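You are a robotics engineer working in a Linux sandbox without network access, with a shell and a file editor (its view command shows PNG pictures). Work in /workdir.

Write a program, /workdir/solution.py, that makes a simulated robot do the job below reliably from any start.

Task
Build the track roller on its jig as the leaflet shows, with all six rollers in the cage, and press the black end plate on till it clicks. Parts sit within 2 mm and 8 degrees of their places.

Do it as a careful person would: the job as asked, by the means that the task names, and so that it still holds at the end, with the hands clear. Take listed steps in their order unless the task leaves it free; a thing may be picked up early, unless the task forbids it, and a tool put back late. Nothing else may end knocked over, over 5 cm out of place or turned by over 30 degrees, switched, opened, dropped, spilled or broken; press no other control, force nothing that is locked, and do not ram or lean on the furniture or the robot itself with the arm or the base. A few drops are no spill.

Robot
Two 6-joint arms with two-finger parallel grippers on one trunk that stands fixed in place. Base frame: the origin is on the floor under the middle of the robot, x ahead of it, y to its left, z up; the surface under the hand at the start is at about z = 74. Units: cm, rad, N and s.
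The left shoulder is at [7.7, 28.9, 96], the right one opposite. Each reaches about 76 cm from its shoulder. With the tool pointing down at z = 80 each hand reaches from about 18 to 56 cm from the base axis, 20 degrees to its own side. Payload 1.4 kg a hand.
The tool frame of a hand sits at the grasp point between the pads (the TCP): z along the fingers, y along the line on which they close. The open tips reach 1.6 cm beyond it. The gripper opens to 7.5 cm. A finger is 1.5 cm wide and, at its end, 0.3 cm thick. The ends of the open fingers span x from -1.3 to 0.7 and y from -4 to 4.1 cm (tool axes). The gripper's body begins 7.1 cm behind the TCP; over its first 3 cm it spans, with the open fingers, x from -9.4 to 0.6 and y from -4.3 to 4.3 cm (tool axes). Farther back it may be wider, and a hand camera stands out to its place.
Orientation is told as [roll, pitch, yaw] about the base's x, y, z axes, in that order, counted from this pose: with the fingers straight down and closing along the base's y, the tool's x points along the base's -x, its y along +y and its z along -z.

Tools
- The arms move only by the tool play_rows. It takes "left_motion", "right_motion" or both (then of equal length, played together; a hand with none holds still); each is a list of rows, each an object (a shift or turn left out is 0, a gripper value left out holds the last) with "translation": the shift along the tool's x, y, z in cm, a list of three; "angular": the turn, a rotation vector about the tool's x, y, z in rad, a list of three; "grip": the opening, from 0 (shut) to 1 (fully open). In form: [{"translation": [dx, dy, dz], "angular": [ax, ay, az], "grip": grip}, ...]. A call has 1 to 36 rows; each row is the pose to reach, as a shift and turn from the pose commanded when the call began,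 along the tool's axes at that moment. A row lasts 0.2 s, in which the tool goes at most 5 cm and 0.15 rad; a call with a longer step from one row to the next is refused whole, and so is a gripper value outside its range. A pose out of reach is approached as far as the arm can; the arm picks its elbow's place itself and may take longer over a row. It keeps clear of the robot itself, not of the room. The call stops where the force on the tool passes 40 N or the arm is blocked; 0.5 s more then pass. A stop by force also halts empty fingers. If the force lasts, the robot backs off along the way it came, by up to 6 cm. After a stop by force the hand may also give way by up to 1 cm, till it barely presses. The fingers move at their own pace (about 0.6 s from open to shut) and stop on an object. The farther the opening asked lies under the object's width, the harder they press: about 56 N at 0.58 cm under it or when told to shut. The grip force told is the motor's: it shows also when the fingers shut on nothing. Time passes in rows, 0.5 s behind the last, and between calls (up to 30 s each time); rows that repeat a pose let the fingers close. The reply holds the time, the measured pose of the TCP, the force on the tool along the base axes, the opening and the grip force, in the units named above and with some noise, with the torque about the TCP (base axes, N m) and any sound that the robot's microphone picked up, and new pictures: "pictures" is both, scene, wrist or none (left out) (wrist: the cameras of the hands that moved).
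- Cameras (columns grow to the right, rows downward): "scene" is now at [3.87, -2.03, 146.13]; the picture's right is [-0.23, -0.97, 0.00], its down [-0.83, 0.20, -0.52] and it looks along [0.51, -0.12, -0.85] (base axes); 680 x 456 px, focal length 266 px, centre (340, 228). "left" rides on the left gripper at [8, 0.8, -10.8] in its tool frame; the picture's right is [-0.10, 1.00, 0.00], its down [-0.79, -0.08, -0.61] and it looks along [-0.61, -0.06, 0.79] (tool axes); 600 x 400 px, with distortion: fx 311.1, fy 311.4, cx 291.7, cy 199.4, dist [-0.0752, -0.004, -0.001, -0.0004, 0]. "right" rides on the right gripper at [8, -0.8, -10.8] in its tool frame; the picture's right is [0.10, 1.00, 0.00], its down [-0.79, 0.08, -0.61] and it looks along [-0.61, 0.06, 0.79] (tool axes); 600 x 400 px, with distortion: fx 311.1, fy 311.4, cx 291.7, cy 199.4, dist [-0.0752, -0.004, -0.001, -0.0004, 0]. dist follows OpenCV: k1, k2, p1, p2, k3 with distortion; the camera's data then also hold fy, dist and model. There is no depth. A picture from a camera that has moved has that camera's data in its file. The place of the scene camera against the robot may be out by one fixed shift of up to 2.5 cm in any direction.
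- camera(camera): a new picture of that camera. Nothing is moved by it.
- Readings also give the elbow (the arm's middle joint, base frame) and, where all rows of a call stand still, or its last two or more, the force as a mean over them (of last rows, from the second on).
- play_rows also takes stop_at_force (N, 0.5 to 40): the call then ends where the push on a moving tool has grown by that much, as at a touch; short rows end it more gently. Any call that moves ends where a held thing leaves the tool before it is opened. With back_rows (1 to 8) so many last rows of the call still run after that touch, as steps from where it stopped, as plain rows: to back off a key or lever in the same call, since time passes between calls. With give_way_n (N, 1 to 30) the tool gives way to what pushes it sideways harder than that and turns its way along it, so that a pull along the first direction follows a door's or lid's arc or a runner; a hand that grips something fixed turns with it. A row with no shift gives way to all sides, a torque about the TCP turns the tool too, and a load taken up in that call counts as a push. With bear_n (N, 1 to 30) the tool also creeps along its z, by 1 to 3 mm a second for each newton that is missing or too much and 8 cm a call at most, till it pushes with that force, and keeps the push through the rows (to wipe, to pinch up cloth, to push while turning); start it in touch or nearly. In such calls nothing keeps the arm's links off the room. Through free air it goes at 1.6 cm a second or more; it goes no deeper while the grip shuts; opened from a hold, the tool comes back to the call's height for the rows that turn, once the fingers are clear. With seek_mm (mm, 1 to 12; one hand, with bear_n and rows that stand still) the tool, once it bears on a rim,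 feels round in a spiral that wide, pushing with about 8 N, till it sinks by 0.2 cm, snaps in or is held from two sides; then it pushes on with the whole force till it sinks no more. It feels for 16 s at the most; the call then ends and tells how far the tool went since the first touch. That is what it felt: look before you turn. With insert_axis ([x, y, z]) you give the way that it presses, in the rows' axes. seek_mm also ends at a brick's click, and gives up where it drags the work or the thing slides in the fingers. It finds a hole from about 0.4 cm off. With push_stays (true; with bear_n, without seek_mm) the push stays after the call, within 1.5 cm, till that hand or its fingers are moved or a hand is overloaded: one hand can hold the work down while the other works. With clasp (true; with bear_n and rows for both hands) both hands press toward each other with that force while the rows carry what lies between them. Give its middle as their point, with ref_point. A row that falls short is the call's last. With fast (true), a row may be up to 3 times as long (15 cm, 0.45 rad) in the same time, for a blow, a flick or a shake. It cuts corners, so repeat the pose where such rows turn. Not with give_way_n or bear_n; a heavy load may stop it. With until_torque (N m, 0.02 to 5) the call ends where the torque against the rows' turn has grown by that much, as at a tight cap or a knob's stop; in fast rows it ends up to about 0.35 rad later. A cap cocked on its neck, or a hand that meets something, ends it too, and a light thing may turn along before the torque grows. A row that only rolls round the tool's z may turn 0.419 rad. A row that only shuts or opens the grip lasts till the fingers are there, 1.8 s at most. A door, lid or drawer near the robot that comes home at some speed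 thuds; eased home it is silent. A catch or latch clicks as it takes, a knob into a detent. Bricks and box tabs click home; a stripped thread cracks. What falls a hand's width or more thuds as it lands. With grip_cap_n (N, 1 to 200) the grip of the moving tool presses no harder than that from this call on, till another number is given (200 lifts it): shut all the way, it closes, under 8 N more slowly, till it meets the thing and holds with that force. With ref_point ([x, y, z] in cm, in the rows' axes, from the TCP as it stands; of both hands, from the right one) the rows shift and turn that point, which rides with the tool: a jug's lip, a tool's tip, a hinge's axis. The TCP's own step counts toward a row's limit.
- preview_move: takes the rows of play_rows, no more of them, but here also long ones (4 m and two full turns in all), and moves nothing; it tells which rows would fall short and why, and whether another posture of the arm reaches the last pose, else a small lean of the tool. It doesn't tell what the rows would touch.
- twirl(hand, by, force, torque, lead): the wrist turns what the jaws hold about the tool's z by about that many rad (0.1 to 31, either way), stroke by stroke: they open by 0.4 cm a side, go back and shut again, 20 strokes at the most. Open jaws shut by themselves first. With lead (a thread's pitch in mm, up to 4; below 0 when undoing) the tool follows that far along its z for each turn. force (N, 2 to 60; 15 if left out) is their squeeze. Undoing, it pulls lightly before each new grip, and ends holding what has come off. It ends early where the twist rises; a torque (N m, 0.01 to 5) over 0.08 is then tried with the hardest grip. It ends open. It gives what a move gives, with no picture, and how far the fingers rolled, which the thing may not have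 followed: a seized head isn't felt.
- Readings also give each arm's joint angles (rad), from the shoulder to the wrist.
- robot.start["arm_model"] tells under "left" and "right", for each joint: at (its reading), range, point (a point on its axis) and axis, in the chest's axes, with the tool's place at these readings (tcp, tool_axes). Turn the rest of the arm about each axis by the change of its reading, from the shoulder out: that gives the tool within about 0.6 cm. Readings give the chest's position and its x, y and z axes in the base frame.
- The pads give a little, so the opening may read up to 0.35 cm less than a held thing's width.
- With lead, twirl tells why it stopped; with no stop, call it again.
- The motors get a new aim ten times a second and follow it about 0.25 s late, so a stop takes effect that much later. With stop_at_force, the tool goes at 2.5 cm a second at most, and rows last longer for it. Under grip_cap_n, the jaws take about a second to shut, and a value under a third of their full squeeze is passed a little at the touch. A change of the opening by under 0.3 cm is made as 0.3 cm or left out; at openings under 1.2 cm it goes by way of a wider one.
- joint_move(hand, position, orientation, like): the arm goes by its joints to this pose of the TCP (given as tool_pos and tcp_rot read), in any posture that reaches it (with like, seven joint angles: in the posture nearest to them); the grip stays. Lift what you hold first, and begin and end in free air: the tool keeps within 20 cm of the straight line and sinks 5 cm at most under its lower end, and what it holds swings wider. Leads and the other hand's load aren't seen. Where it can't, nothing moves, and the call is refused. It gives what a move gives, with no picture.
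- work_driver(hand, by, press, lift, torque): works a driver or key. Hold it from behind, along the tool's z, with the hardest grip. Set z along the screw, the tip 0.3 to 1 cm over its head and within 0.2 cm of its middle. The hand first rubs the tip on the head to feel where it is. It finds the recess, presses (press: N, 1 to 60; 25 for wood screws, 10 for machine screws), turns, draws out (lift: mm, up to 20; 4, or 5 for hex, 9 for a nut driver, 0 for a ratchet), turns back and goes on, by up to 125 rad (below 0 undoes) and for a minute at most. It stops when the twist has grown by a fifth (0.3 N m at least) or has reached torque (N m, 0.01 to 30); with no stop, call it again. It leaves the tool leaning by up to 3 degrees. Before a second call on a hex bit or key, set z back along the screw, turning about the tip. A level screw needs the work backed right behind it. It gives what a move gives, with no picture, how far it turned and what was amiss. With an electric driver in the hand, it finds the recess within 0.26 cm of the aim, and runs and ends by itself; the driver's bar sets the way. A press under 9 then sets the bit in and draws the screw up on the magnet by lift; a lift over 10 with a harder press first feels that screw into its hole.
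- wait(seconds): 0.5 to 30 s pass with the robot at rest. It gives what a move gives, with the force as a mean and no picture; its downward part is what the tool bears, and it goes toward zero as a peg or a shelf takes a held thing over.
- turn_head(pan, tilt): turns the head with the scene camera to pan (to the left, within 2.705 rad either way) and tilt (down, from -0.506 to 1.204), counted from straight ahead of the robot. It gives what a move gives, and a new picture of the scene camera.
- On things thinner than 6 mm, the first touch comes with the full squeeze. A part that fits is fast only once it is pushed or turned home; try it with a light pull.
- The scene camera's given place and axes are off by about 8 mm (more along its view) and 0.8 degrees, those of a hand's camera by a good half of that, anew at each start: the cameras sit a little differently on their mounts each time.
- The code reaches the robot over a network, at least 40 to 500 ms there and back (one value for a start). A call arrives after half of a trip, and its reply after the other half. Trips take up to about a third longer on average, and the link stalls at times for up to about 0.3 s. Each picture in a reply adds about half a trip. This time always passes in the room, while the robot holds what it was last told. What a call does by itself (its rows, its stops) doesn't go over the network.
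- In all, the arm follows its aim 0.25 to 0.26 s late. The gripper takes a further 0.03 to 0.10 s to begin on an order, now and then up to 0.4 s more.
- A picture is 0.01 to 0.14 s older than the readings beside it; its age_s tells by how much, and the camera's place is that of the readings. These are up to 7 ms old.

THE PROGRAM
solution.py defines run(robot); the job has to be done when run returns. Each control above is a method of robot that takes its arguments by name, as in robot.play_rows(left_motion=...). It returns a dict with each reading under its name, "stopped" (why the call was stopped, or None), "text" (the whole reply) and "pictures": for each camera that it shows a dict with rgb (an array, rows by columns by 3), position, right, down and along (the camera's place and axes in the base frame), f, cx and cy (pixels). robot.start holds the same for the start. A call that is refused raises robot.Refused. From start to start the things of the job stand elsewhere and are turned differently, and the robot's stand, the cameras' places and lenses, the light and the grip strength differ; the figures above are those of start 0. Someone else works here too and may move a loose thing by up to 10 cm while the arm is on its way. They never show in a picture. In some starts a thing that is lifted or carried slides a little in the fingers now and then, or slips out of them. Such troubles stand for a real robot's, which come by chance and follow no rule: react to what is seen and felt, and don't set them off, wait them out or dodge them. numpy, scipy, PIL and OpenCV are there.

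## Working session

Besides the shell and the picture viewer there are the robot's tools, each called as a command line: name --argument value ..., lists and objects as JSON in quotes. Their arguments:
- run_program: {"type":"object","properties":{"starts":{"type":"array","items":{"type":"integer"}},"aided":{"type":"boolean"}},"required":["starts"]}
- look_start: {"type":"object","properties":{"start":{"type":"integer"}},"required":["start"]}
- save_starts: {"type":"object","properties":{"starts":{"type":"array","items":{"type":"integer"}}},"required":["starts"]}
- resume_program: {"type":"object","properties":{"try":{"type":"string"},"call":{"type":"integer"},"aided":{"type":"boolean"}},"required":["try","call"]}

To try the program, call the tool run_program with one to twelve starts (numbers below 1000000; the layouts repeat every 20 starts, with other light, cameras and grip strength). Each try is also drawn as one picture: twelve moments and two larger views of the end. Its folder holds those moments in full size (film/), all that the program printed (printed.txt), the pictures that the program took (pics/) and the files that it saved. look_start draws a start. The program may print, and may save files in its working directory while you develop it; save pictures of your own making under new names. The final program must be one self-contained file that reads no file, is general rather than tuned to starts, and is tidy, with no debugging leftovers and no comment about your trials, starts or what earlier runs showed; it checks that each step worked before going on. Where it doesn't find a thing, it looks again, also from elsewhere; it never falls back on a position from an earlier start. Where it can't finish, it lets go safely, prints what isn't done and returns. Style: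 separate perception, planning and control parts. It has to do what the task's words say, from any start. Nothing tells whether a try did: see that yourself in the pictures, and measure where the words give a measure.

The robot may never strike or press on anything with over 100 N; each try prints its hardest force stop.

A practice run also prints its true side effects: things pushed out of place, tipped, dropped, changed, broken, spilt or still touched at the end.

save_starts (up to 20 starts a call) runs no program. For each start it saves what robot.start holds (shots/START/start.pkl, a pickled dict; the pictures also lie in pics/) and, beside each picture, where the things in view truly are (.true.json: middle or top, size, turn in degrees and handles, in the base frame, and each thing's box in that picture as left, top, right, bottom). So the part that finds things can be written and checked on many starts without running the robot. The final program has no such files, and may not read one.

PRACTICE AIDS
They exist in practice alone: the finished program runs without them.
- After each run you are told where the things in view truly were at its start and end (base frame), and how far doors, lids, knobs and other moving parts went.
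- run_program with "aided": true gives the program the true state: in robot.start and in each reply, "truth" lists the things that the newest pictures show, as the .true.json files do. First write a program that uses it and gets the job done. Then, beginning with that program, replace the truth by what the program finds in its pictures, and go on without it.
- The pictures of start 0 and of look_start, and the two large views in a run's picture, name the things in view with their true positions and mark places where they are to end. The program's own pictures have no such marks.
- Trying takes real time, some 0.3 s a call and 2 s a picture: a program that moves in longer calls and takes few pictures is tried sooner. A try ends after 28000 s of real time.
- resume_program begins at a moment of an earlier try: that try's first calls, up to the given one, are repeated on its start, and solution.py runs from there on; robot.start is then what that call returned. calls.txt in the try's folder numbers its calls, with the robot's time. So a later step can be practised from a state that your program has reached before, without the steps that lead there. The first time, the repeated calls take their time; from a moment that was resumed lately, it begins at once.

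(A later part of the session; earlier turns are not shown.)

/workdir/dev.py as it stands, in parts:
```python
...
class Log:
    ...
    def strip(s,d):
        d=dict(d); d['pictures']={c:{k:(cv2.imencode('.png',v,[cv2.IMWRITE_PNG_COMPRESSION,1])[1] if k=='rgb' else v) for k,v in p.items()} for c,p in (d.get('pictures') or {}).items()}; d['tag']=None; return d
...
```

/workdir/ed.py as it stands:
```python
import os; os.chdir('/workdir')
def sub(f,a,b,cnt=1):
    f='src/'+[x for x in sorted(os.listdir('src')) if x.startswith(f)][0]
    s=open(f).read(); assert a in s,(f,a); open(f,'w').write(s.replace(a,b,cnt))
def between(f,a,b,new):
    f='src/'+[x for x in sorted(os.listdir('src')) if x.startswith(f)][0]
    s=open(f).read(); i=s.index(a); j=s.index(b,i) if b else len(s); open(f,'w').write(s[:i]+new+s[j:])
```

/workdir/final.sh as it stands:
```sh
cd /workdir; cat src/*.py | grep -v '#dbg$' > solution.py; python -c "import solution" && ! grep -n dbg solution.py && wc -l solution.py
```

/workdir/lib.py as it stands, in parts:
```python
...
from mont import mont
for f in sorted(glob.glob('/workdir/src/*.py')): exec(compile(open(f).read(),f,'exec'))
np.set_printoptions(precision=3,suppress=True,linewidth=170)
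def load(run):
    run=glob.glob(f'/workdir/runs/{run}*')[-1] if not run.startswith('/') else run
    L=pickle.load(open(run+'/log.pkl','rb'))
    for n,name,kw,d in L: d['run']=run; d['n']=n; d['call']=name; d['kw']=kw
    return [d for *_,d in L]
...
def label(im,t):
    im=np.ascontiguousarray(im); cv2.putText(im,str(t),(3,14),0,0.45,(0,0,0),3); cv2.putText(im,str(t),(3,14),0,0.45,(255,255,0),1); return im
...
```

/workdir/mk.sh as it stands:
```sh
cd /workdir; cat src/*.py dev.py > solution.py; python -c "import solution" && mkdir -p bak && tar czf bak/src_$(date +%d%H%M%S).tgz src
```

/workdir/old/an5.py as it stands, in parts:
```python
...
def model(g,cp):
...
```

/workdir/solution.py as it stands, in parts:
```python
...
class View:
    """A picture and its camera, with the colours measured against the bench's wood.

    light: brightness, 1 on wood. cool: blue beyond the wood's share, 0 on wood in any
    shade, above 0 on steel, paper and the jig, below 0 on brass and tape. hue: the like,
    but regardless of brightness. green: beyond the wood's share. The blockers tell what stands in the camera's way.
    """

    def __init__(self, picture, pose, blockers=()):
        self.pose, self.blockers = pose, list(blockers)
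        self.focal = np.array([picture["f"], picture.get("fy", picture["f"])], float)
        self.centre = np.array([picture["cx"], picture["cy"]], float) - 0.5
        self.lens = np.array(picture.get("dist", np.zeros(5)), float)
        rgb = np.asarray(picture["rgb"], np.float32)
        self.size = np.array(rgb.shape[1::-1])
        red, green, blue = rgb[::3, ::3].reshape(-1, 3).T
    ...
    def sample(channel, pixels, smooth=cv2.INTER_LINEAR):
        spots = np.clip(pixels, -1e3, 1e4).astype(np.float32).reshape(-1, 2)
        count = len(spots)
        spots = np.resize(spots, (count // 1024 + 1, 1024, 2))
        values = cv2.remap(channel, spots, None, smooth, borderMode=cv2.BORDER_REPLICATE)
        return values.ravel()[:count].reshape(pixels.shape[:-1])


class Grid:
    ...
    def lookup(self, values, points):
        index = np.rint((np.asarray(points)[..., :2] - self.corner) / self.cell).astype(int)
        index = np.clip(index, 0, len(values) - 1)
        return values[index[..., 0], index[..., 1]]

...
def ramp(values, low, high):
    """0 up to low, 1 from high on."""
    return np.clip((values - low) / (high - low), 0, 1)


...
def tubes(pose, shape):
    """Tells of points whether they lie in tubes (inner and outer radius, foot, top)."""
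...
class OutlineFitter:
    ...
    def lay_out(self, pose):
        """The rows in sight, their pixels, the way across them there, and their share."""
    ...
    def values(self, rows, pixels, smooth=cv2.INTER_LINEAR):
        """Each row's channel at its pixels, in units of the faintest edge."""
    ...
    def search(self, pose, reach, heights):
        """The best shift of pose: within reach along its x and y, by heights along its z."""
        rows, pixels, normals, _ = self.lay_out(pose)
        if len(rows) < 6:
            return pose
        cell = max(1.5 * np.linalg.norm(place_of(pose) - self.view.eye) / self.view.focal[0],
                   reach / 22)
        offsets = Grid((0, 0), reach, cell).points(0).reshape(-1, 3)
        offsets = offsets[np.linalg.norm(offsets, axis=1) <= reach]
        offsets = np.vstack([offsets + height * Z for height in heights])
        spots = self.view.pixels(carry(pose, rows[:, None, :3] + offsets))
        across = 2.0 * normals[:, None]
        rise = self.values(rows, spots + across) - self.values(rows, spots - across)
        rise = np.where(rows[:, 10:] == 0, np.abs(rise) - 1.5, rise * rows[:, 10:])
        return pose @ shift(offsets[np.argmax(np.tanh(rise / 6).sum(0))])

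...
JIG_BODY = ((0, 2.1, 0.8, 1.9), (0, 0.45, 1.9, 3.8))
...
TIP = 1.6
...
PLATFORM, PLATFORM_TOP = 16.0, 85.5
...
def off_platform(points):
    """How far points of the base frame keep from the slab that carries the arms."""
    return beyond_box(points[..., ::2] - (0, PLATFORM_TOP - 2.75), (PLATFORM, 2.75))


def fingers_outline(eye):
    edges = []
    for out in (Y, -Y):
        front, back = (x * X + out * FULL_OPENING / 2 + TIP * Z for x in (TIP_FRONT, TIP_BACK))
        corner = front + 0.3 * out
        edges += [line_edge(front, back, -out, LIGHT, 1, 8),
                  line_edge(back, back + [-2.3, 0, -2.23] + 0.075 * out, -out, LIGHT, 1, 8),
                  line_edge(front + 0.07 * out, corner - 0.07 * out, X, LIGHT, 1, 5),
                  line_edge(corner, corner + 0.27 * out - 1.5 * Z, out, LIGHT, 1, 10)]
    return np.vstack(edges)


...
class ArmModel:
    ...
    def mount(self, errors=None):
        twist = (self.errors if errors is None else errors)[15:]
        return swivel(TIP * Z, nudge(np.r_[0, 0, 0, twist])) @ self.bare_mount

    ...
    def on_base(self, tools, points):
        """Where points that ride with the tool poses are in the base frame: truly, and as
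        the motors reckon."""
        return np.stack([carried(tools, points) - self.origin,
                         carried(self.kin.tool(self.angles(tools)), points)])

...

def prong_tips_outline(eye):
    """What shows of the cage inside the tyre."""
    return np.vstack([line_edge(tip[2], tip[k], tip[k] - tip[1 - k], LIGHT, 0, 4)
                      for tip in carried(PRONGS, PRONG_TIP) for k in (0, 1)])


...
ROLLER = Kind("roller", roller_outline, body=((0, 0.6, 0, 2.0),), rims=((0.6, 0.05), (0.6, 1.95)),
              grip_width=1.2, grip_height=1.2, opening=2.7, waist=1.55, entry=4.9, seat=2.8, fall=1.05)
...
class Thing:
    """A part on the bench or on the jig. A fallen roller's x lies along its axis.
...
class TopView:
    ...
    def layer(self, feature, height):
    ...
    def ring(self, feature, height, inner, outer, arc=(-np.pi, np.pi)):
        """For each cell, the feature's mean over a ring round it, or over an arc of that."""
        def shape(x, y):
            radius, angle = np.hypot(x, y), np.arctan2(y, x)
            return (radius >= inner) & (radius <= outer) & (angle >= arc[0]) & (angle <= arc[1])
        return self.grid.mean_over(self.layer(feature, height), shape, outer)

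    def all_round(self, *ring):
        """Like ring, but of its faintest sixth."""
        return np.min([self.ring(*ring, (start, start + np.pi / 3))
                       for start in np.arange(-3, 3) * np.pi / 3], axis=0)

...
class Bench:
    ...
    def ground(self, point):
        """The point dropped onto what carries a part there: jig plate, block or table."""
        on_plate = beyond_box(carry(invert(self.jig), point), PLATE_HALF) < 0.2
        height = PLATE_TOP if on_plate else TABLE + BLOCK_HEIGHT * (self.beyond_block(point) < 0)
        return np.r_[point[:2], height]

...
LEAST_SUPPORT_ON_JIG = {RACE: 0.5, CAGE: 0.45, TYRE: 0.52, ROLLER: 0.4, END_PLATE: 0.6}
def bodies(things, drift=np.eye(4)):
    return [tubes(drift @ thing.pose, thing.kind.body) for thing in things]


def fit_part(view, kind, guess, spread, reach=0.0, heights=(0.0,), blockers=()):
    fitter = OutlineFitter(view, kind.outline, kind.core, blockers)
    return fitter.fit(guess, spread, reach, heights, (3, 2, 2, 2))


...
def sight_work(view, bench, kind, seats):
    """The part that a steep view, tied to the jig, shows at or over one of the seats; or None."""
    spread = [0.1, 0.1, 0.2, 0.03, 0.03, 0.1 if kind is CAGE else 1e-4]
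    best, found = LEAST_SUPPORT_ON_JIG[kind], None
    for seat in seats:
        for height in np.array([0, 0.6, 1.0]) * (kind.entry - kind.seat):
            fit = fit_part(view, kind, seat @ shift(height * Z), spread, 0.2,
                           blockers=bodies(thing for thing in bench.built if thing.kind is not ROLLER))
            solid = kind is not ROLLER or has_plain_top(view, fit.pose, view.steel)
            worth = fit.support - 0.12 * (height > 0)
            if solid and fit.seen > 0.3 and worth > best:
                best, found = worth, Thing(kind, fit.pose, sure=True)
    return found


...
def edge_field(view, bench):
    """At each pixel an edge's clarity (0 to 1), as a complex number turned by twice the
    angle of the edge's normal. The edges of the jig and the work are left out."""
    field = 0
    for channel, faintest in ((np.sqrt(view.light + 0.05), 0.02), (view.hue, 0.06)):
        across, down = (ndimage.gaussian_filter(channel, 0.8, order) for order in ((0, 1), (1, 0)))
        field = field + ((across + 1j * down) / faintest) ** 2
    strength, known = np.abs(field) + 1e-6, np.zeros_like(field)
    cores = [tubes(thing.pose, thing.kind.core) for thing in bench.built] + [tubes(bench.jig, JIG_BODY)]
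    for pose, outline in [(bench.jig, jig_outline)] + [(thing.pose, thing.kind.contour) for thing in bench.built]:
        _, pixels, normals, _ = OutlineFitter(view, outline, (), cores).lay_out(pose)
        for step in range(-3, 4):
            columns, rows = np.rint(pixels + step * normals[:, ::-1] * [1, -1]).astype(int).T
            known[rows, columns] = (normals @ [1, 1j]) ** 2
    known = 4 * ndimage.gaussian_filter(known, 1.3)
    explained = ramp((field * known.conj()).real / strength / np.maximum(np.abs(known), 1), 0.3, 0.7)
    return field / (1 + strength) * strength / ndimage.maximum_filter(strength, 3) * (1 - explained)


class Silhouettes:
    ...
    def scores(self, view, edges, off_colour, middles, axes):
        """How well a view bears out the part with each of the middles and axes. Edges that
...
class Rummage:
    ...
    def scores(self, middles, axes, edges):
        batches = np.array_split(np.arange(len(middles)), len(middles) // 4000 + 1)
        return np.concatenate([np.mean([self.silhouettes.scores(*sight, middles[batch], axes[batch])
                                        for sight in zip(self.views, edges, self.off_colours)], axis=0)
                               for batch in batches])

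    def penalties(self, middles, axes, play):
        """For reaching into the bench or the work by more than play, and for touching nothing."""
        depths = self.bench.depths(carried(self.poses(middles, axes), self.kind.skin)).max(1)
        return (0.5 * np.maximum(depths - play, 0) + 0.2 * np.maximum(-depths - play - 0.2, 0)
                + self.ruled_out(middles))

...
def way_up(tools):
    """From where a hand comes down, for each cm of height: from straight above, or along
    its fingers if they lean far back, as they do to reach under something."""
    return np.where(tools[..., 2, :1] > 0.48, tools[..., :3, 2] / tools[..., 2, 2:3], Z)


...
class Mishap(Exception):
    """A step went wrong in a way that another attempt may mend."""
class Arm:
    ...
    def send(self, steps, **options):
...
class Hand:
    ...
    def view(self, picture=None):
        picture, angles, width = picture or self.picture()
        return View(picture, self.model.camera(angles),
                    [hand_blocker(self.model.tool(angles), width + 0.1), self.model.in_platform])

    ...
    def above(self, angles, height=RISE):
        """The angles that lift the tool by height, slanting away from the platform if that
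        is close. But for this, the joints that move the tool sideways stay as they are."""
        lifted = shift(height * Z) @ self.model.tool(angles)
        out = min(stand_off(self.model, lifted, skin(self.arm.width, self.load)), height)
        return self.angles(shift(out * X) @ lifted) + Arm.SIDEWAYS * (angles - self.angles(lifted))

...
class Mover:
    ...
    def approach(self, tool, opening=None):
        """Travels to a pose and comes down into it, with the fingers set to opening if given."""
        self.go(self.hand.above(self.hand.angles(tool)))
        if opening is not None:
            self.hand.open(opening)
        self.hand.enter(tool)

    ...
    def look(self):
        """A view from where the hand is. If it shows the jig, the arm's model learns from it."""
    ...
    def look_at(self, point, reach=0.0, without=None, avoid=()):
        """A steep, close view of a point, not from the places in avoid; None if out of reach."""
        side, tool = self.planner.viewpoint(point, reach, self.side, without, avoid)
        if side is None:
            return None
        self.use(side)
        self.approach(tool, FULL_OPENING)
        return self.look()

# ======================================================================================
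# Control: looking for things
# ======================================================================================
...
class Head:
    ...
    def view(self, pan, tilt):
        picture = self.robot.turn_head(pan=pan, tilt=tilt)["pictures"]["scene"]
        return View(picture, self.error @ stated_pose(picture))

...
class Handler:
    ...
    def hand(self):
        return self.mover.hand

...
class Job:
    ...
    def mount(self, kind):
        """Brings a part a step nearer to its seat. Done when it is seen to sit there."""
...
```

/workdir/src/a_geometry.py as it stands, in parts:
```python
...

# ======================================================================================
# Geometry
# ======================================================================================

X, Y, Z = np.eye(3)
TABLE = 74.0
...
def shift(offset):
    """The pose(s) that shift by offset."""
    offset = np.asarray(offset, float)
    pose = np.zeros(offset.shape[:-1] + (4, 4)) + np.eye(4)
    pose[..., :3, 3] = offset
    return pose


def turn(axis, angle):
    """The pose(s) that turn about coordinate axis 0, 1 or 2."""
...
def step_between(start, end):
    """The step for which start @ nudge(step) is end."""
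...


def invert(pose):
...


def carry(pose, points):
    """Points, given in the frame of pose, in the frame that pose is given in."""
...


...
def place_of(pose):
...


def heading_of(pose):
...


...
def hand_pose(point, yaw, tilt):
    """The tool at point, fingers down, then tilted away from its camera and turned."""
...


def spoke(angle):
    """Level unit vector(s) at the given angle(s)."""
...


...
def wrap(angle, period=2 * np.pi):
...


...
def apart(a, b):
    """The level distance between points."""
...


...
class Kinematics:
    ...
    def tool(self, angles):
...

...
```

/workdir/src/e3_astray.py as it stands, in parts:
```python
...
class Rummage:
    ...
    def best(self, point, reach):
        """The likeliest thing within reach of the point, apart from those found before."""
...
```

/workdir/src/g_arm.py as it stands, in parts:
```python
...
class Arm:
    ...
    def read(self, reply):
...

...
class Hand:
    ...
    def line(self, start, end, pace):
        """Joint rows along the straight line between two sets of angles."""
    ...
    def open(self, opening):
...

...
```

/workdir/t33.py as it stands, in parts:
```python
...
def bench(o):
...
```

```bash
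cd /workdir; sh mk.sh; cat > wrapfmt.py <<'E'
import ast,glob,io,tokenize
LIM=100
def candidates(src,ln):
    toks=list(tokenize.generate_tokens(io.StringIO(src).readline)); stack=[]; out=[]; first=None; stmt=[]
    for i,t in enumerate(toks):
        if t.start[0]==ln and t.type not in (tokenize.NL,tokenize.NEWLINE,tokenize.INDENT,tokenize.DEDENT) and toks[i-1].end[0]==ln and toks[i-1].type not in (tokenize.INDENT,tokenize.DEDENT):
            p=toks[i-1]; pr=None
            binary=p.type in (tokenize.NAME,tokenize.NUMBER,tokenize.STRING) or p.string in ')]'
            if t.string in ('for',): pr=0
            elif t.string in ('if','else'): pr=0.5
            elif p.string==',' and t.string not in ')]': pr=1
            elif t.string in ('or','and'): pr=1.5
            elif t.string in ('&','|'): pr=2
            elif t.string in ('+','-') and binary and p.string not in ('in','return','and','or','if','else'): pr=2.5
            elif t.string in ('*','@','/') and binary: pr=3.2
            if pr is not None: out.append((len(stack),pr,t.start[1],stack[-1] if stack else None))
        if t.type==tokenize.OP and t.string in '([{': stack.append(t.end[1] if toks[i+1].type!=tokenize.NL else len(t.line)-len(t.line.lstrip())+4)
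        elif t.type==tokenize.OP and t.string in ')]}': stack.pop()
    return out
import re
for f in sorted(glob.glob('src/*.py')):
    src=open(f).read(); ref=ast.dump(ast.parse(src)); skip=set()
    while True:
        lines=src.split('\n'); long=[i for i,l in enumerate(lines) if len(l)>LIM and not l.endswith('#dbg') and l not in skip]
        if not long: break
        i=long[0]; l=lines[i]; best=None
        for depth,pr,col,ind in candidates(src,i+1):
            if ind is None:
                m=re.match(r'(\s*(?:return |if |[\w\.\[\]>, ]+? [-+]?= ))',l)
                if not m or m.end()>=col: continue
                h=m.end(); tail=l[col:]; tail=tail[:-1]+'):' if tail.endswith(':') else tail+')'
                new=[l[:h]+'('+l[h:col].rstrip(),' '*(h+1+4*(l.strip().startswith('if ')))+tail]
            else:
                new=[l[:col].rstrip(),' '*ind+l[col:]]
            if max(map(len,new))>LIM: continue
            trial='\n'.join(lines[:i]+new+lines[i+1:])
            try:
                if ast.dump(ast.parse(trial))!=ref: continue
            except SyntaxError: continue
            cost=4*depth+pr+(1.0 if ind is None else 0)+0.012*abs(len(new[0].strip())-len(new[1].strip()))
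            if best is None or cost<best[0]: best=(cost,trial,new)
        if best: src=best[1]; print(f[4:8],'\n'.join(['']+best[2]))
        else: skip.add(l); print('CANNOT',f,i+1,l)
    open(f,'w').write(src)
E
python wrapfmt.py | grep -v '^[a-h][_0-9][_a-z]* $'
```

```text
CANNOT src/b_view.py 30     but regardless of brightness. green: beyond the wood's share. The blockers tell what stands in the camera's way.
        slope = 2 * ndimage.gaussian_filter1d(self.values(rows, spots, cv2.INTER_CUBIC),
                                              1.4, order=1)
        before, here, after, peak = (a[np.arange(len(rows)), best]
                                     for a in (before, here, after, peaks))
        offset = (steps[4:-4][best]
                  + 0.25 * (before - after) / np.minimum(before - 2 * here + after, -1e-6))
    fit = max((fitter.fit(rough @ turn(2, angle),
                          [1, 1, 1.2, 0.01, 0.01, 0.1], windows=(2, 2, 1.5, 1.5))
    guess = upright(place_of(guess),
                    heading_of(jig) + wrap(heading_of(guess) - heading_of(jig), np.pi / 2))
    edges = [ring_edge(eye, 1.1, 0.3, "near", COOL, -1, 36),
             ring_edge(eye, 1.1, 0, "far", COOL, -1, 36),
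                      line_edge(waist[k] - 1.1 * Z, waist[k],
                                np.cross(Z, eye - waist[k]), LIGHT, 0, 3)]
    return np.vstack([ring_edge(eye, 1.5, 0.8, "all", LIGHT, 1),
                      ring_edge(eye, 1.7, 0.8, "all", LIGHT, -1),
                      ring_edge(eye, 2.58, 0.78, "far", LIGHT, 0),
                      ring_edge(eye, 2.58, 0.02, "near", LIGHT, 0)])
        return np.vstack([radius * spoke(np.arange(12) * np.pi / 6) + z * Z
                          for radius, z in self.corners + walls])
        return np.vstack([ring_edge(eye, radius, z, "all", LIGHT, 0, int(60 * radius))
                          for radius, z in self.rims]
            grip_width=4.3, grip_height=0.65, opening=6.0,
            waist=0.25, facets=6, entry=5.7, seat=2.5)
              grip_width=1.2, grip_height=1.2, opening=2.7,
              waist=1.55, entry=4.9, seat=2.8, fall=1.05)
        return Thing(ROLLER,
                     self.pose @ shift([-ROLLER.height / 2, 0, ROLLER.radius]) @ turn(1, np.pi / 2))
                total, count = (total + shown * view.sample(getattr(view, feature), pixels),
                                count + shown)
            return alone * ramp(all_round("brass", 0.8, 1.2, 2.2) - ring("brass", 0.8, 3, 4) / 2,
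                                0, 0.35)
            return (alone * all_round("steel", 2.35, 2.45, 2.85)
                    * ramp(-ring("steel", 2.35, 0, 2), -0.8, -0.3))
            return (alone * all_round("steel", 0.5, 1.8, 2.4)
                    * (1 - ndimage.maximum_filter(white_ring, 5)))
    holes = (np.maximum(ramp(darker, 0, 0.4), filled)
             * (1 - above.ring("foreign", BLOCK_HEIGHT, 0.9, 2.5)) ** 3)
    steel = ndimage.binary_opening(above.layer("steel", point[2] - TABLE + 1.05) > 0.5,
                                   iterations=3)
        for pose, body in ([(self.jig, JIG_BODY)]
                           + [(pose, BOLT_BODY) for pose in self.jig @ shift(WASHERS)]
            depths += [np.min([outer - radius, radius - (inner or -outer), z - foot, top - z],
                              axis=0)
        return np.maximum(6.5 * others,
                          np.minimum(slope, 27) * (leaflets & (foreign | self.scenery)))
                     & (beyond_box(carry(invert(self.jig), cells), PLATE_HALF) > 0.5)
                     & above.in_plain_view(1.2))
        bare = (above.in_plain_view(1.2)
                & (ndimage.maximum_filter(above.ring("mirror", 2.0, 0, 0.45), 9) < 0.2))
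                                             (ROLLER, 0, 2.0, beside),
                                             (FALLEN_ROLLER, 0, 1.0, beside)):
                                  if other.part is not ROLLER
                                  or apart(other.foot, thing.foot) > 1.1]
                if not any(overlap(thing, other) and self.credit(other) > 0.5
                           for other in self.loose):
            thing.kind is not ROLLER or apart(thing.foot, place_of(pocket)) > 0.8
            for thing in self.built)]
        foot = np.r_[(thing.foot if thing.kind is ROLLER else self.axis)[:2],
                     TABLE + thing.kind.seat]
        return [thing for thing in self.loose
                if thing.sure or thing in likely or self.credit(thing) > 0.7]
                  Solid(self.jig, (0, 0), 2.2, TABLE + 2.0),
                  Solid(self.jig, (0, 0), 0.5, TABLE + 3.9)]
    foot = bench.ground(min(peaks,
                            key=lambda peak: apart(peak.foot, thing.foot) - 3 * peak.score).foot)
    if (kind is ROLLER
            and not (has_plain_top(view, fit.pose, view.mirror) and stands_alone(view, fit.pose))):
        fit = max((fit_part(view, kind, start, spread, reach, blockers=blockers)
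                   for start in starts),
        if (shows_part(fit, kind, share)
                and (not small or round_top(view, view.mirror, fit.pose).mean() > 0.65)):
    fit = max((fitter.fit(cage @ turn(2, angle),
                          [0.05, 0.05, 0.01, 0.002, 0.002, 0.1], windows=(3, 2, 2))
    return (wrap(heading_of(invert(cage) @ fit.pose), np.pi / 3)
            * (fit.support > 0.62 and fit.seen > 0.6))
                           blockers=bodies(thing
                                           for thing in bench.built if thing.kind is not ROLLER))
    turned = (thing.kind is CAGE
              and abs(wrap(heading_of(invert(seat) @ thing.pose), np.pi / 3)) > 0.11)
    cores = ([tubes(thing.pose, thing.kind.core) for thing in bench.built]
             + [tubes(bench.jig, JIG_BODY)])
    for pose, outline in [(bench.jig, jig_outline)] + [(thing.pose, thing.kind.contour)
                                                       for thing in bench.built]:
    explained = ramp((field * known.conj()).real / strength / np.maximum(np.abs(known), 1),
                     0.3, 0.7)
        aspects = [self.aspect(kind, angle)
                   for angle in np.arange(self.STEP / 2, np.pi + self.STEP, self.STEP)]
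        self.points, self.normals, lengths = (np.array(column, np.complex64)
                                              for column in zip(*aspects))
        chosen = np.searchsorted(lengths,
                                 (np.arange(self.ON_EDGES) + 0.5) / self.ON_EDGES * lengths[-1])
        pixels = (origin + (up - origin) * self.points[aspect].real
                  + (right - origin) * self.points[aspect].imag)
        leaning = (turn(2, np.arctan2(axes[:, 1], axes[:, 0]))
                   @ turn(1, np.arccos(np.clip(axes[:, 2], -1, 1))))
        lift = np.where(apart(middles, self.bench.axis) < kind.radius + 2.2,
                        5.2 * random(count), 1.2 * random(count) ** 2)
                                        for sight in zip(self.views, edges, self.off_colours)],
                                       axis=0)
CANNOT src/e3_astray.py 126         """Where something has been found before, or a bolt or a larger part would pass for a roller."""
            edges = [ndimage.gaussian_filter(field, scale * blur) * max(scale * blur, 1) ** 0.7
                     for field in self.edges]
                trials[trials > scores] -= self.penalties(moved[trials > scores],
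                                                          turned[trials > scores], play)
                middles[better], axes[better], scores[better] = (moved[better],
                                                                 turned[better], trials[better])
    return float(np.max((PLATFORM + 2.3 - spots[..., 0])[spots[..., 2] < PLATFORM_TOP + 0.5],
                        initial=0))
    return hand_pose(foot - ahead[..., None] * spoke(yaw)
                     + (kind.grip_height + below)[..., None] * Z,
        contorted = (0.5 * angles[0, :, 4] ** 2
                     + 5 * ramp(-angles[0, :, 1], 0.35, 0.55) * ramp(angles[0, :, 2], 1.9, 2.15))
            true, reckoned = off_platform(self.models[side].on_base(shift(height * way_up(tools))
                                                                    @ tools, points))
        rays = (point + (place_of(tools @ model.mount())[:, None] - point)
                * np.linspace(0.1, 1, 25)[:, None])
                    best = Move(take[k] + put[k], side,
                                (take_yaws[k], TILTS[k]), (put_yaws[k], TILTS[k]), goal)
            take, take_yaws = self.grasp_costs(side, FALLEN_ROLLER,
                                               thing.pose, first, ROLLER.opening, thing)
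                    put = (self.cost(side, tools, ROLLER.opening, thing)
                           + 0.03 * apart(spot, thing.foot))
        reach = np.min([np.abs(apart(cells, model.kin.base) - 38)
                        for model in self.models.values()], axis=0)
        worth = (np.minimum(room, 8) - 0.5 * np.maximum(reach - 4, 0)
                 - 0.1 * apart(cells, thing.foot))
            shoulder = min((model.kin.base for model in self.models.values()),
                           key=lambda base: apart(base, spot))
                self.grasp_costs(side, thing.kind, goal,
                                 RIGHTING_TILTS[:, 0], ROLLER.opening, thing)[0].min()
        dislike = np.select([skew < 0.12, lengthwise],
                            [3 * (upright_tilts - 0.1) ** 2 + 20 * skew, 12], np.inf)
        dislike += (np.interp(bites, (-0.2, 0.2, 0.7), (30 if small else np.inf, 3, 0))
                    + 8 * np.abs(slides))
        tools = (hand_pose(grips, yaws, tilts)
                 @ shift(np.outer(bites - TIP, Z) + np.outer(slides, X)))
        costs = {side: dislike + self.cost(side, tools, rescue_opening(kind), thing)
                 for side in self.models}
        room = np.min([solid.beyond(track)
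                       for solid in self.bench.solids(thing) if solid.top > foot[2]], axis=0)
        dislike = (3 * np.maximum(3 - room[-1], 0) + 0.3 * lengths
                   + 3 * np.abs(sides) + 4 * (tilts - 0.1) ** 2)
        tools = (hand_pose(foot + sides[:, None] * np.cross(Z, ahead), ways + turns, tilts)
                 @ shift(-TIP * Z))
        costs = {side: dislike[free]
                 + np.max([self.cost(side, poses, 0, thing) for poses in strokes], axis=0)
        yaws, tilts = grid_of(np.radians(np.arange(0, 360, 20)),
                              np.radians(np.arange(-70, 76, 2.5)))
        costs = (np.tile(dislike[likely], len(spots))
                 + self.cost(side, tools, rescue_opening(load.kind)))
        tools = hand_pose(self.bench.axis + (END_PLATE.seat + END_PLATE.height + TIP) * Z,
                          yaws, 0 * yaws)
        costs = {side: self.cost(side, shift(0.6 * Z) @ tools, PRESS_OPENING)
                 + 0.5 * (side != last_side)
            tools[side] = self.aimed(side, point, yaws, tilts,
                                     ranges[:, None] * (Z + np.outer(slopes, Y)))
                           + sum(4 * ramp(-np.linalg.norm(eyes - eye, axis=1), -12, -4)
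                                 for eye in avoid)
        count = int(max(np.abs(end - start).max() / 0.07,
                        1.2 * np.linalg.norm(place_of(last - first)) / 2.2)) + 2
        tallest = max([kind.height for kind in PARTS
                       if bench.missing(kind) - (load is not None and kind is load.kind)] + [2.0])
        roof = TABLE + np.maximum(bench.grid.lookup(ndimage.maximum_filter(bench.heights, 11),
                                                    spots), tallest)
CANNOT src/f_plan.py 386     """The tool pose(s) in which a fallen roller, taken at first_tilt, stands on its edge at spot."""
            self.send([step_between(start, pose) for pose in self.kin.tool(np.array(part))],
                      **options)
            short = ("out of reach" in self.reply["text"]
                     and np.abs(self.angles - self.command).max() > 0.06)
            raise Mishap(f"the {self.side} arm was stopped: {self.arm.reply['stopped']
                                                             or 'out of reach'}")
        self.follow(self.line(self.arm.goal, start, 0.8)
                    + self.arm.rows_between(start, top - wind_up, 1.0)
                    + [top - share * wind_up for share in (1, 0.6, 0.25, 0)]
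                    + self.line(top, end, 0.4), learn)
            if (apart(carry(self.tool, TIP * Z), carry(tool, TIP * Z)) < tolerance
                    * (1 + attempt / 3)):
        view = self.mover.look_at(thing.foot + thing.kind.height * Z,
                                  without=thing, avoid=bench.vain_looks(thing))
        twice = [thing for thing in amiss
                 if sum(apart(thing.foot, other.foot) < 0.4 for other in amiss) > 1]
        self.mover.approach(shift(above + (0.9 if kind is ROLLER else 0.3) * Z)
                            @ goal @ invert(hand.load.pose))
            loose = (self.lower(self.align(goal, loose))
                     or kind is ROLLER and self.feel_height() < -0.4)
        missing = [f"{self.bench.missing(kind)} x {kind.name}"
                   for kind in PARTS if self.bench.missing(kind)]
        return (f"not fitted: {', '.join(missing)}"
                if missing else "the end plate is not pressed home")
```

```bash
cd /workdir; python - <<'E'
from ed import *
sub('b','''    shade, above 0 on steel, paper and the jig, below 0 on brass and tape. hue: the like,
    but regardless of brightness. green: beyond the wood's share. The blockers tell what stands in the camera's way.
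''','''    shade, above 0 on steel, paper and the jig, below 0 on brass and tape. hue: the like,
    but regardless of brightness. green: beyond the wood's share. The blockers tell what
    stands in the camera's way.
''')
sub('b','''        slope = 2 * ndimage.gaussian_filter1d(self.values(rows, spots, cv2.INTER_CUBIC),
                                              1.4, order=1)
''','''        profiles = self.values(rows, spots, cv2.INTER_CUBIC)
        slope = 2 * ndimage.gaussian_filter1d(profiles, 1.4, order=1)
''')
sub('b','''        rows, pixels, normals, _ = self.lay_out(pose)
        if len(rows) < 6:
            return pose
''','''        rows, _, normals, _ = self.lay_out(pose)
        if len(rows) < 6:
            return pose
''')
sub('c','''    fit = max((fitter.fit(rough @ turn(2, angle),
                          [1, 1, 1.2, 0.01, 0.01, 0.1], windows=(2, 2, 1.5, 1.5))
''','''    spread = [1, 1, 1.2, 0.01, 0.01, 0.1]
    fit = max((fitter.fit(rough @ turn(2, angle), spread, windows=(2, 2, 1.5, 1.5))
''')
sub('c','def fingers_outline(eye)','def fingers_outline(_eye)')
sub('d','def prong_tips_outline(eye)','def prong_tips_outline(_eye)')
sub('d','''        return Thing(ROLLER,
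                     self.pose @ shift([-ROLLER.height / 2, 0, ROLLER.radius]) @ turn(1, np.pi / 2))
''','''        end = self.pose @ shift([-ROLLER.height / 2, 0, ROLLER.radius])
        return Thing(ROLLER, end @ turn(1, np.pi / 2))
''')
sub('e1','''                total, count = (total + shown * view.sample(getattr(view, feature), pixels),
                                count + shown)
''','''                total = total + shown * view.sample(getattr(view, feature), pixels)
                count = count + shown
''')
sub('e1','''            return alone * ramp(all_round("brass", 0.8, 1.2, 2.2) - ring("brass", 0.8, 3, 4) / 2,
                                0, 0.35)
''','''            brass = all_round("brass", 0.8, 1.2, 2.2) - ring("brass", 0.8, 3, 4) / 2
            return alone * ramp(brass, 0, 0.35)
''')
sub('e1','''    steel = ndimage.binary_opening(above.layer("steel", point[2] - TABLE + 1.05) > 0.5,
                                   iterations=3)
    patches, count = ndimage.label(steel)
''','''    steel = above.layer("steel", point[2] - TABLE + 1.05) > 0.5
    patches, count = ndimage.label(ndimage.binary_opening(steel, iterations=3))
''')
sub('e2','''    foot = bench.ground(min(peaks,
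                            key=lambda peak: apart(peak.foot, thing.foot) - 3 * peak.score).foot)
''','''    best = min(peaks, key=lambda peak: apart(peak.foot, thing.foot) - 3 * peak.score)
    foot = bench.ground(best.foot)
''')
sub('e2','''    fit = max((fitter.fit(cage @ turn(2, angle),
                          [0.05, 0.05, 0.01, 0.002, 0.002, 0.1], windows=(3, 2, 2))
''','''    spread = [0.05, 0.05, 0.01, 0.002, 0.002, 0.1]
    fit = max((fitter.fit(cage @ turn(2, angle), spread, windows=(3, 2, 2))
''')
sub('e2','''    return (wrap(heading_of(invert(cage) @ fit.pose), np.pi / 3)
            * (fit.support > 0.62 and fit.seen > 0.6))
''','''    clear = fit.support > 0.62 and fit.seen > 0.6
    return wrap(heading_of(invert(cage) @ fit.pose), np.pi / 3) if clear else 0.0
''')
sub('e2','''            fit = fit_part(view, kind, seat @ shift(height * Z), spread, 0.2,
                           blockers=bodies(thing
                                           for thing in bench.built if thing.kind is not ROLLER))
''','''            fit = fit_part(view, kind, seat @ shift(height * Z), spread, 0.2, blockers=around)
''')
sub('e2','''    best, found = LEAST_SUPPORT_ON_JIG[kind], None
''','''    around = bodies(thing for thing in bench.built if thing.kind is not ROLLER)
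    best, found = LEAST_SUPPORT_ON_JIG[kind], None
''')
sub('e3','''    cores = ([tubes(thing.pose, thing.kind.core) for thing in bench.built]
             + [tubes(bench.jig, JIG_BODY)])
    for pose, outline in [(bench.jig, jig_outline)] + [(thing.pose, thing.kind.contour)
                                                       for thing in bench.built]:
''','''    cores = [tubes(thing.pose, thing.kind.core) for thing in bench.built]
    cores.append(tubes(bench.jig, JIG_BODY))
    outlines = [(thing.pose, thing.kind.contour) for thing in bench.built]
    for pose, outline in [(bench.jig, jig_outline)] + outlines:
''')
sub('e3','''    explained = ramp((field * known.conj()).real / strength / np.maximum(np.abs(known), 1),
                     0.3, 0.7)
''','''    agreement = (field * known.conj()).real / strength / np.maximum(np.abs(known), 1)
    explained = ramp(agreement, 0.3, 0.7)
''')
sub('e3','''        chosen = np.searchsorted(lengths,
                                 (np.arange(self.ON_EDGES) + 0.5) / self.ON_EDGES * lengths[-1])
''','''        shares = (np.arange(self.ON_EDGES) + 0.5) / self.ON_EDGES
        chosen = np.searchsorted(lengths, shares * lengths[-1])
''')
sub('e3','''        return np.concatenate([np.mean([self.silhouettes.scores(*sight, middles[batch], axes[batch])
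                                        for sight in zip(self.views, edges, self.off_colours)],
                                       axis=0)
                               for batch in batches])
''','''        sights = list(zip(self.views, edges, self.off_colours))
        return np.hstack([[self.silhouettes.scores(*sight, middles[batch], axes[batch])
                           for sight in sights] for batch in batches]).mean(0)
''')
sub('e3','''"""Where something has been found before, or a bolt or a larger part would pass for a roller."""''','''"""Where something has been found before, or a bolt or a larger part would pass for
        a roller."""''')
sub('e3','''                trials[trials > scores] -= self.penalties(moved[trials > scores],
                                                          turned[trials > scores], play)
                better = trials > scores
                middles[better], axes[better], scores[better] = (moved[better],
                                                                 turned[better], trials[better])
''','''                hopeful = trials > scores
                trials[hopeful] -= self.penalties(moved[hopeful], turned[hopeful], play)
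                better = trials > scores
                middles[better], axes[better] = moved[better], turned[better]
                scores[better] = trials[better]
''')
sub('e3','''# ======================================================================================

def edge_field''','''# ======================================================================================


def edge_field''')
sub('f','''    return float(np.max((PLATFORM + 2.3 - spots[..., 0])[spots[..., 2] < PLATFORM_TOP + 0.5],
                        initial=0))
''','''    low = spots[spots[..., 2] < PLATFORM_TOP + 0.5]
    return float(np.max(PLATFORM + 2.3 - low[:, 0], initial=0))
''')
sub('f','''    return hand_pose(foot - ahead[..., None] * spoke(yaw)
                     + (kind.grip_height + below)[..., None] * Z,
                     yaw, tilt)
''','''    point = foot - ahead[..., None] * spoke(yaw) + (kind.grip_height + below)[..., None] * Z
    return hand_pose(point, yaw, tilt)
''')
sub('f','''            true, reckoned = off_platform(self.models[side].on_base(shift(height * way_up(tools))
                                                                    @ tools, points))
''','''            raised = shift(height * way_up(tools)) @ tools
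            true, reckoned = off_platform(self.models[side].on_base(raised, points))
''')
sub('f','''        rays = (point + (place_of(tools @ model.mount())[:, None] - point)
                * np.linspace(0.1, 1, 25)[:, None])
''','''        eyes = place_of(tools @ model.mount())
        rays = point + (eyes[:, None] - point) * np.linspace(0.1, 1, 25)[:, None]
''')
sub('f','''        roof = TABLE + np.maximum(bench.grid.lookup(ndimage.maximum_filter(bench.heights, 11),
                                                    spots), tallest)
''','''        heights = bench.grid.lookup(ndimage.maximum_filter(bench.heights, 11), spots)
        roof = TABLE + np.maximum(heights, tallest)
''')
sub('f','''"""The tool pose(s) in which a fallen roller, taken at first_tilt, stands on its edge at spot."""''','''"""The tool pose(s) that stand a fallen roller, taken at first_tilt, on its edge at spot."""''')
sub('g','''            self.send([step_between(start, pose) for pose in self.kin.tool(np.array(part))],
                      **options)
''','''            steps = [step_between(start, pose) for pose in self.kin.tool(np.array(part))]
            self.send(steps, **options)
''')
sub('g','''            raise Mishap(f"the {self.side} arm was stopped: {self.arm.reply['stopped']
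                                                             or 'out of reach'}")
''','''            reason = self.arm.reply["stopped"] or "out of reach"
            raise Mishap(f"the {self.side} arm was stopped: {reason}")
''')
sub('g','''            if (apart(carry(self.tool, TIP * Z), carry(tool, TIP * Z)) < tolerance
                    * (1 + attempt / 3)):
''','''            off = apart(carry(self.tool, TIP * Z), carry(tool, TIP * Z))
            if off < tolerance * (1 + attempt / 3):
''')
sub('h','''        self.mover.approach(shift(above + (0.9 if kind is ROLLER else 0.3) * Z)
                            @ goal @ invert(hand.load.pose))
''','''        margin = 0.9 if kind is ROLLER else 0.3
        self.mover.approach(shift(above + margin * Z) @ goal @ invert(hand.load.pose))
''')
sub('h','''        return (f"not fitted: {', '.join(missing)}"
                if missing else "the end plate is not pressed home")
''','''        if missing:
            return "not fitted: " + ", ".join(missing)
        return "the end plate is not pressed home"
''')
sub('h','''        return self.look()

# ====''','''        return self.look()


# ====''')
E
python - <<'E'
import re,glob
for f in sorted(glob.glob('/workdir/src/*.py')):
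    s=open(f).read()
    s=re.sub(r'(?<=[^\n=])\n+(# =+\n# )',r'\n\n\n\1',s) if not f.endswith('a_geometry.py') else s
    if not f.endswith('a_geometry.py'): s='\n\n'+s.lstrip('\n')
    s=s.rstrip('\n')+'\n'
    open(f,'w').write(s)
E
sh final.sh; awk 'length>100' solution.py; grep -n -B3 -A4 '^# [A-Z].*$' solution.py | grep -v '=====' | head -120; sh mk.sh
```

```text
2828 solution.py
14-from scipy.spatial.transform import Rotation
15-
17:# Geometry
19-
20-X, Y, Z = np.eye(3)
21-TABLE = 74.0
--
204-
205-
207:# Perception: pictures
209-
210-
211-def stated_pose(picture):
--
343-
344-
346:# Perception: fitting outlines
348-
349:# An outline has a row for each point of an edge, in the thing's own frame: the point,
350-# the way along the edge, a way across it, the channel that shows it, and whether that
351-# channel rises (1) or falls (-1) across it, or may do either (0).
352-LIGHT, COOL, HUE = range(3)
353-FAINTEST = np.array([0.03, 0.015, 0.04])
--
501-
502-
504:# Perception: the jig
506-
507-PLATE_TOP = TABLE + 0.8
508-PLATE_HALF = (4.55, 5.15)
--
583-
584-
586:# Perception: the robot itself
588-
589-TIP = 1.6
590-TIP_FRONT, TIP_BACK = 0.6, -0.5
--
706-
707-
709:# Perception: the parts
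711-
712:# A part's frame lies in the middle of its underside, with z along its axis. The cage's
713-# x points at a pocket.
714-
715-
716-def either_way(make_edge):
--
899-
900-
902:# Perception: the bench
904-
905-
906-class TopView:
--
1246-
1247-
1249:# Perception: close looks
1251-
1252-LEAST_SUPPORT = {RACE: 0.45, CAGE: 0.35, TYRE: 0.35, ROLLER: 0.3, END_PLATE: 0.6}
1253-LEAST_SUPPORT_ON_JIG = {RACE: 0.5, CAGE: 0.45, TYRE: 0.52, ROLLER: 0.4, END_PLATE: 0.6}
--
1410-
1411-
1413:# Perception: parts that have fallen askew
1415-
1416-
1417-def edge_field(view, bench):
--
1571-
1572-
1574:# Planning
1576-
1577-TILTS = np.radians([-33, -24, -12, 0, 8, 15, 22, 29, 36, 43, 50])
1578-RIGHTING_TILTS = np.radians([(-25, 50), (-21, 53), (-17, 55)])
--
1961-
1962-
1964:# Control: one arm
1966-
1967-
1968-class Mishap(Exception):
--
2228-
2229-
2231:# Control: looking for things
2233-
2234-
2235-class Stuck(Exception):
--
2440-
2441-
2443:# Control: handling parts
2445-
2446-
2447-class Handler:
--
2658-
2659-
2661:# The job
2663-
2664-
2665-class Job:
```

```bash
cd /workdir; sed -i 's/# Control: one arm/# Control: moving the arms/' src/g_arm.py; sh mk.sh; df -h /workdir | tail -1; du -sh runs
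```

```text
/dev/vda        252G   11G   71G  13% /
8.2G	runs
```

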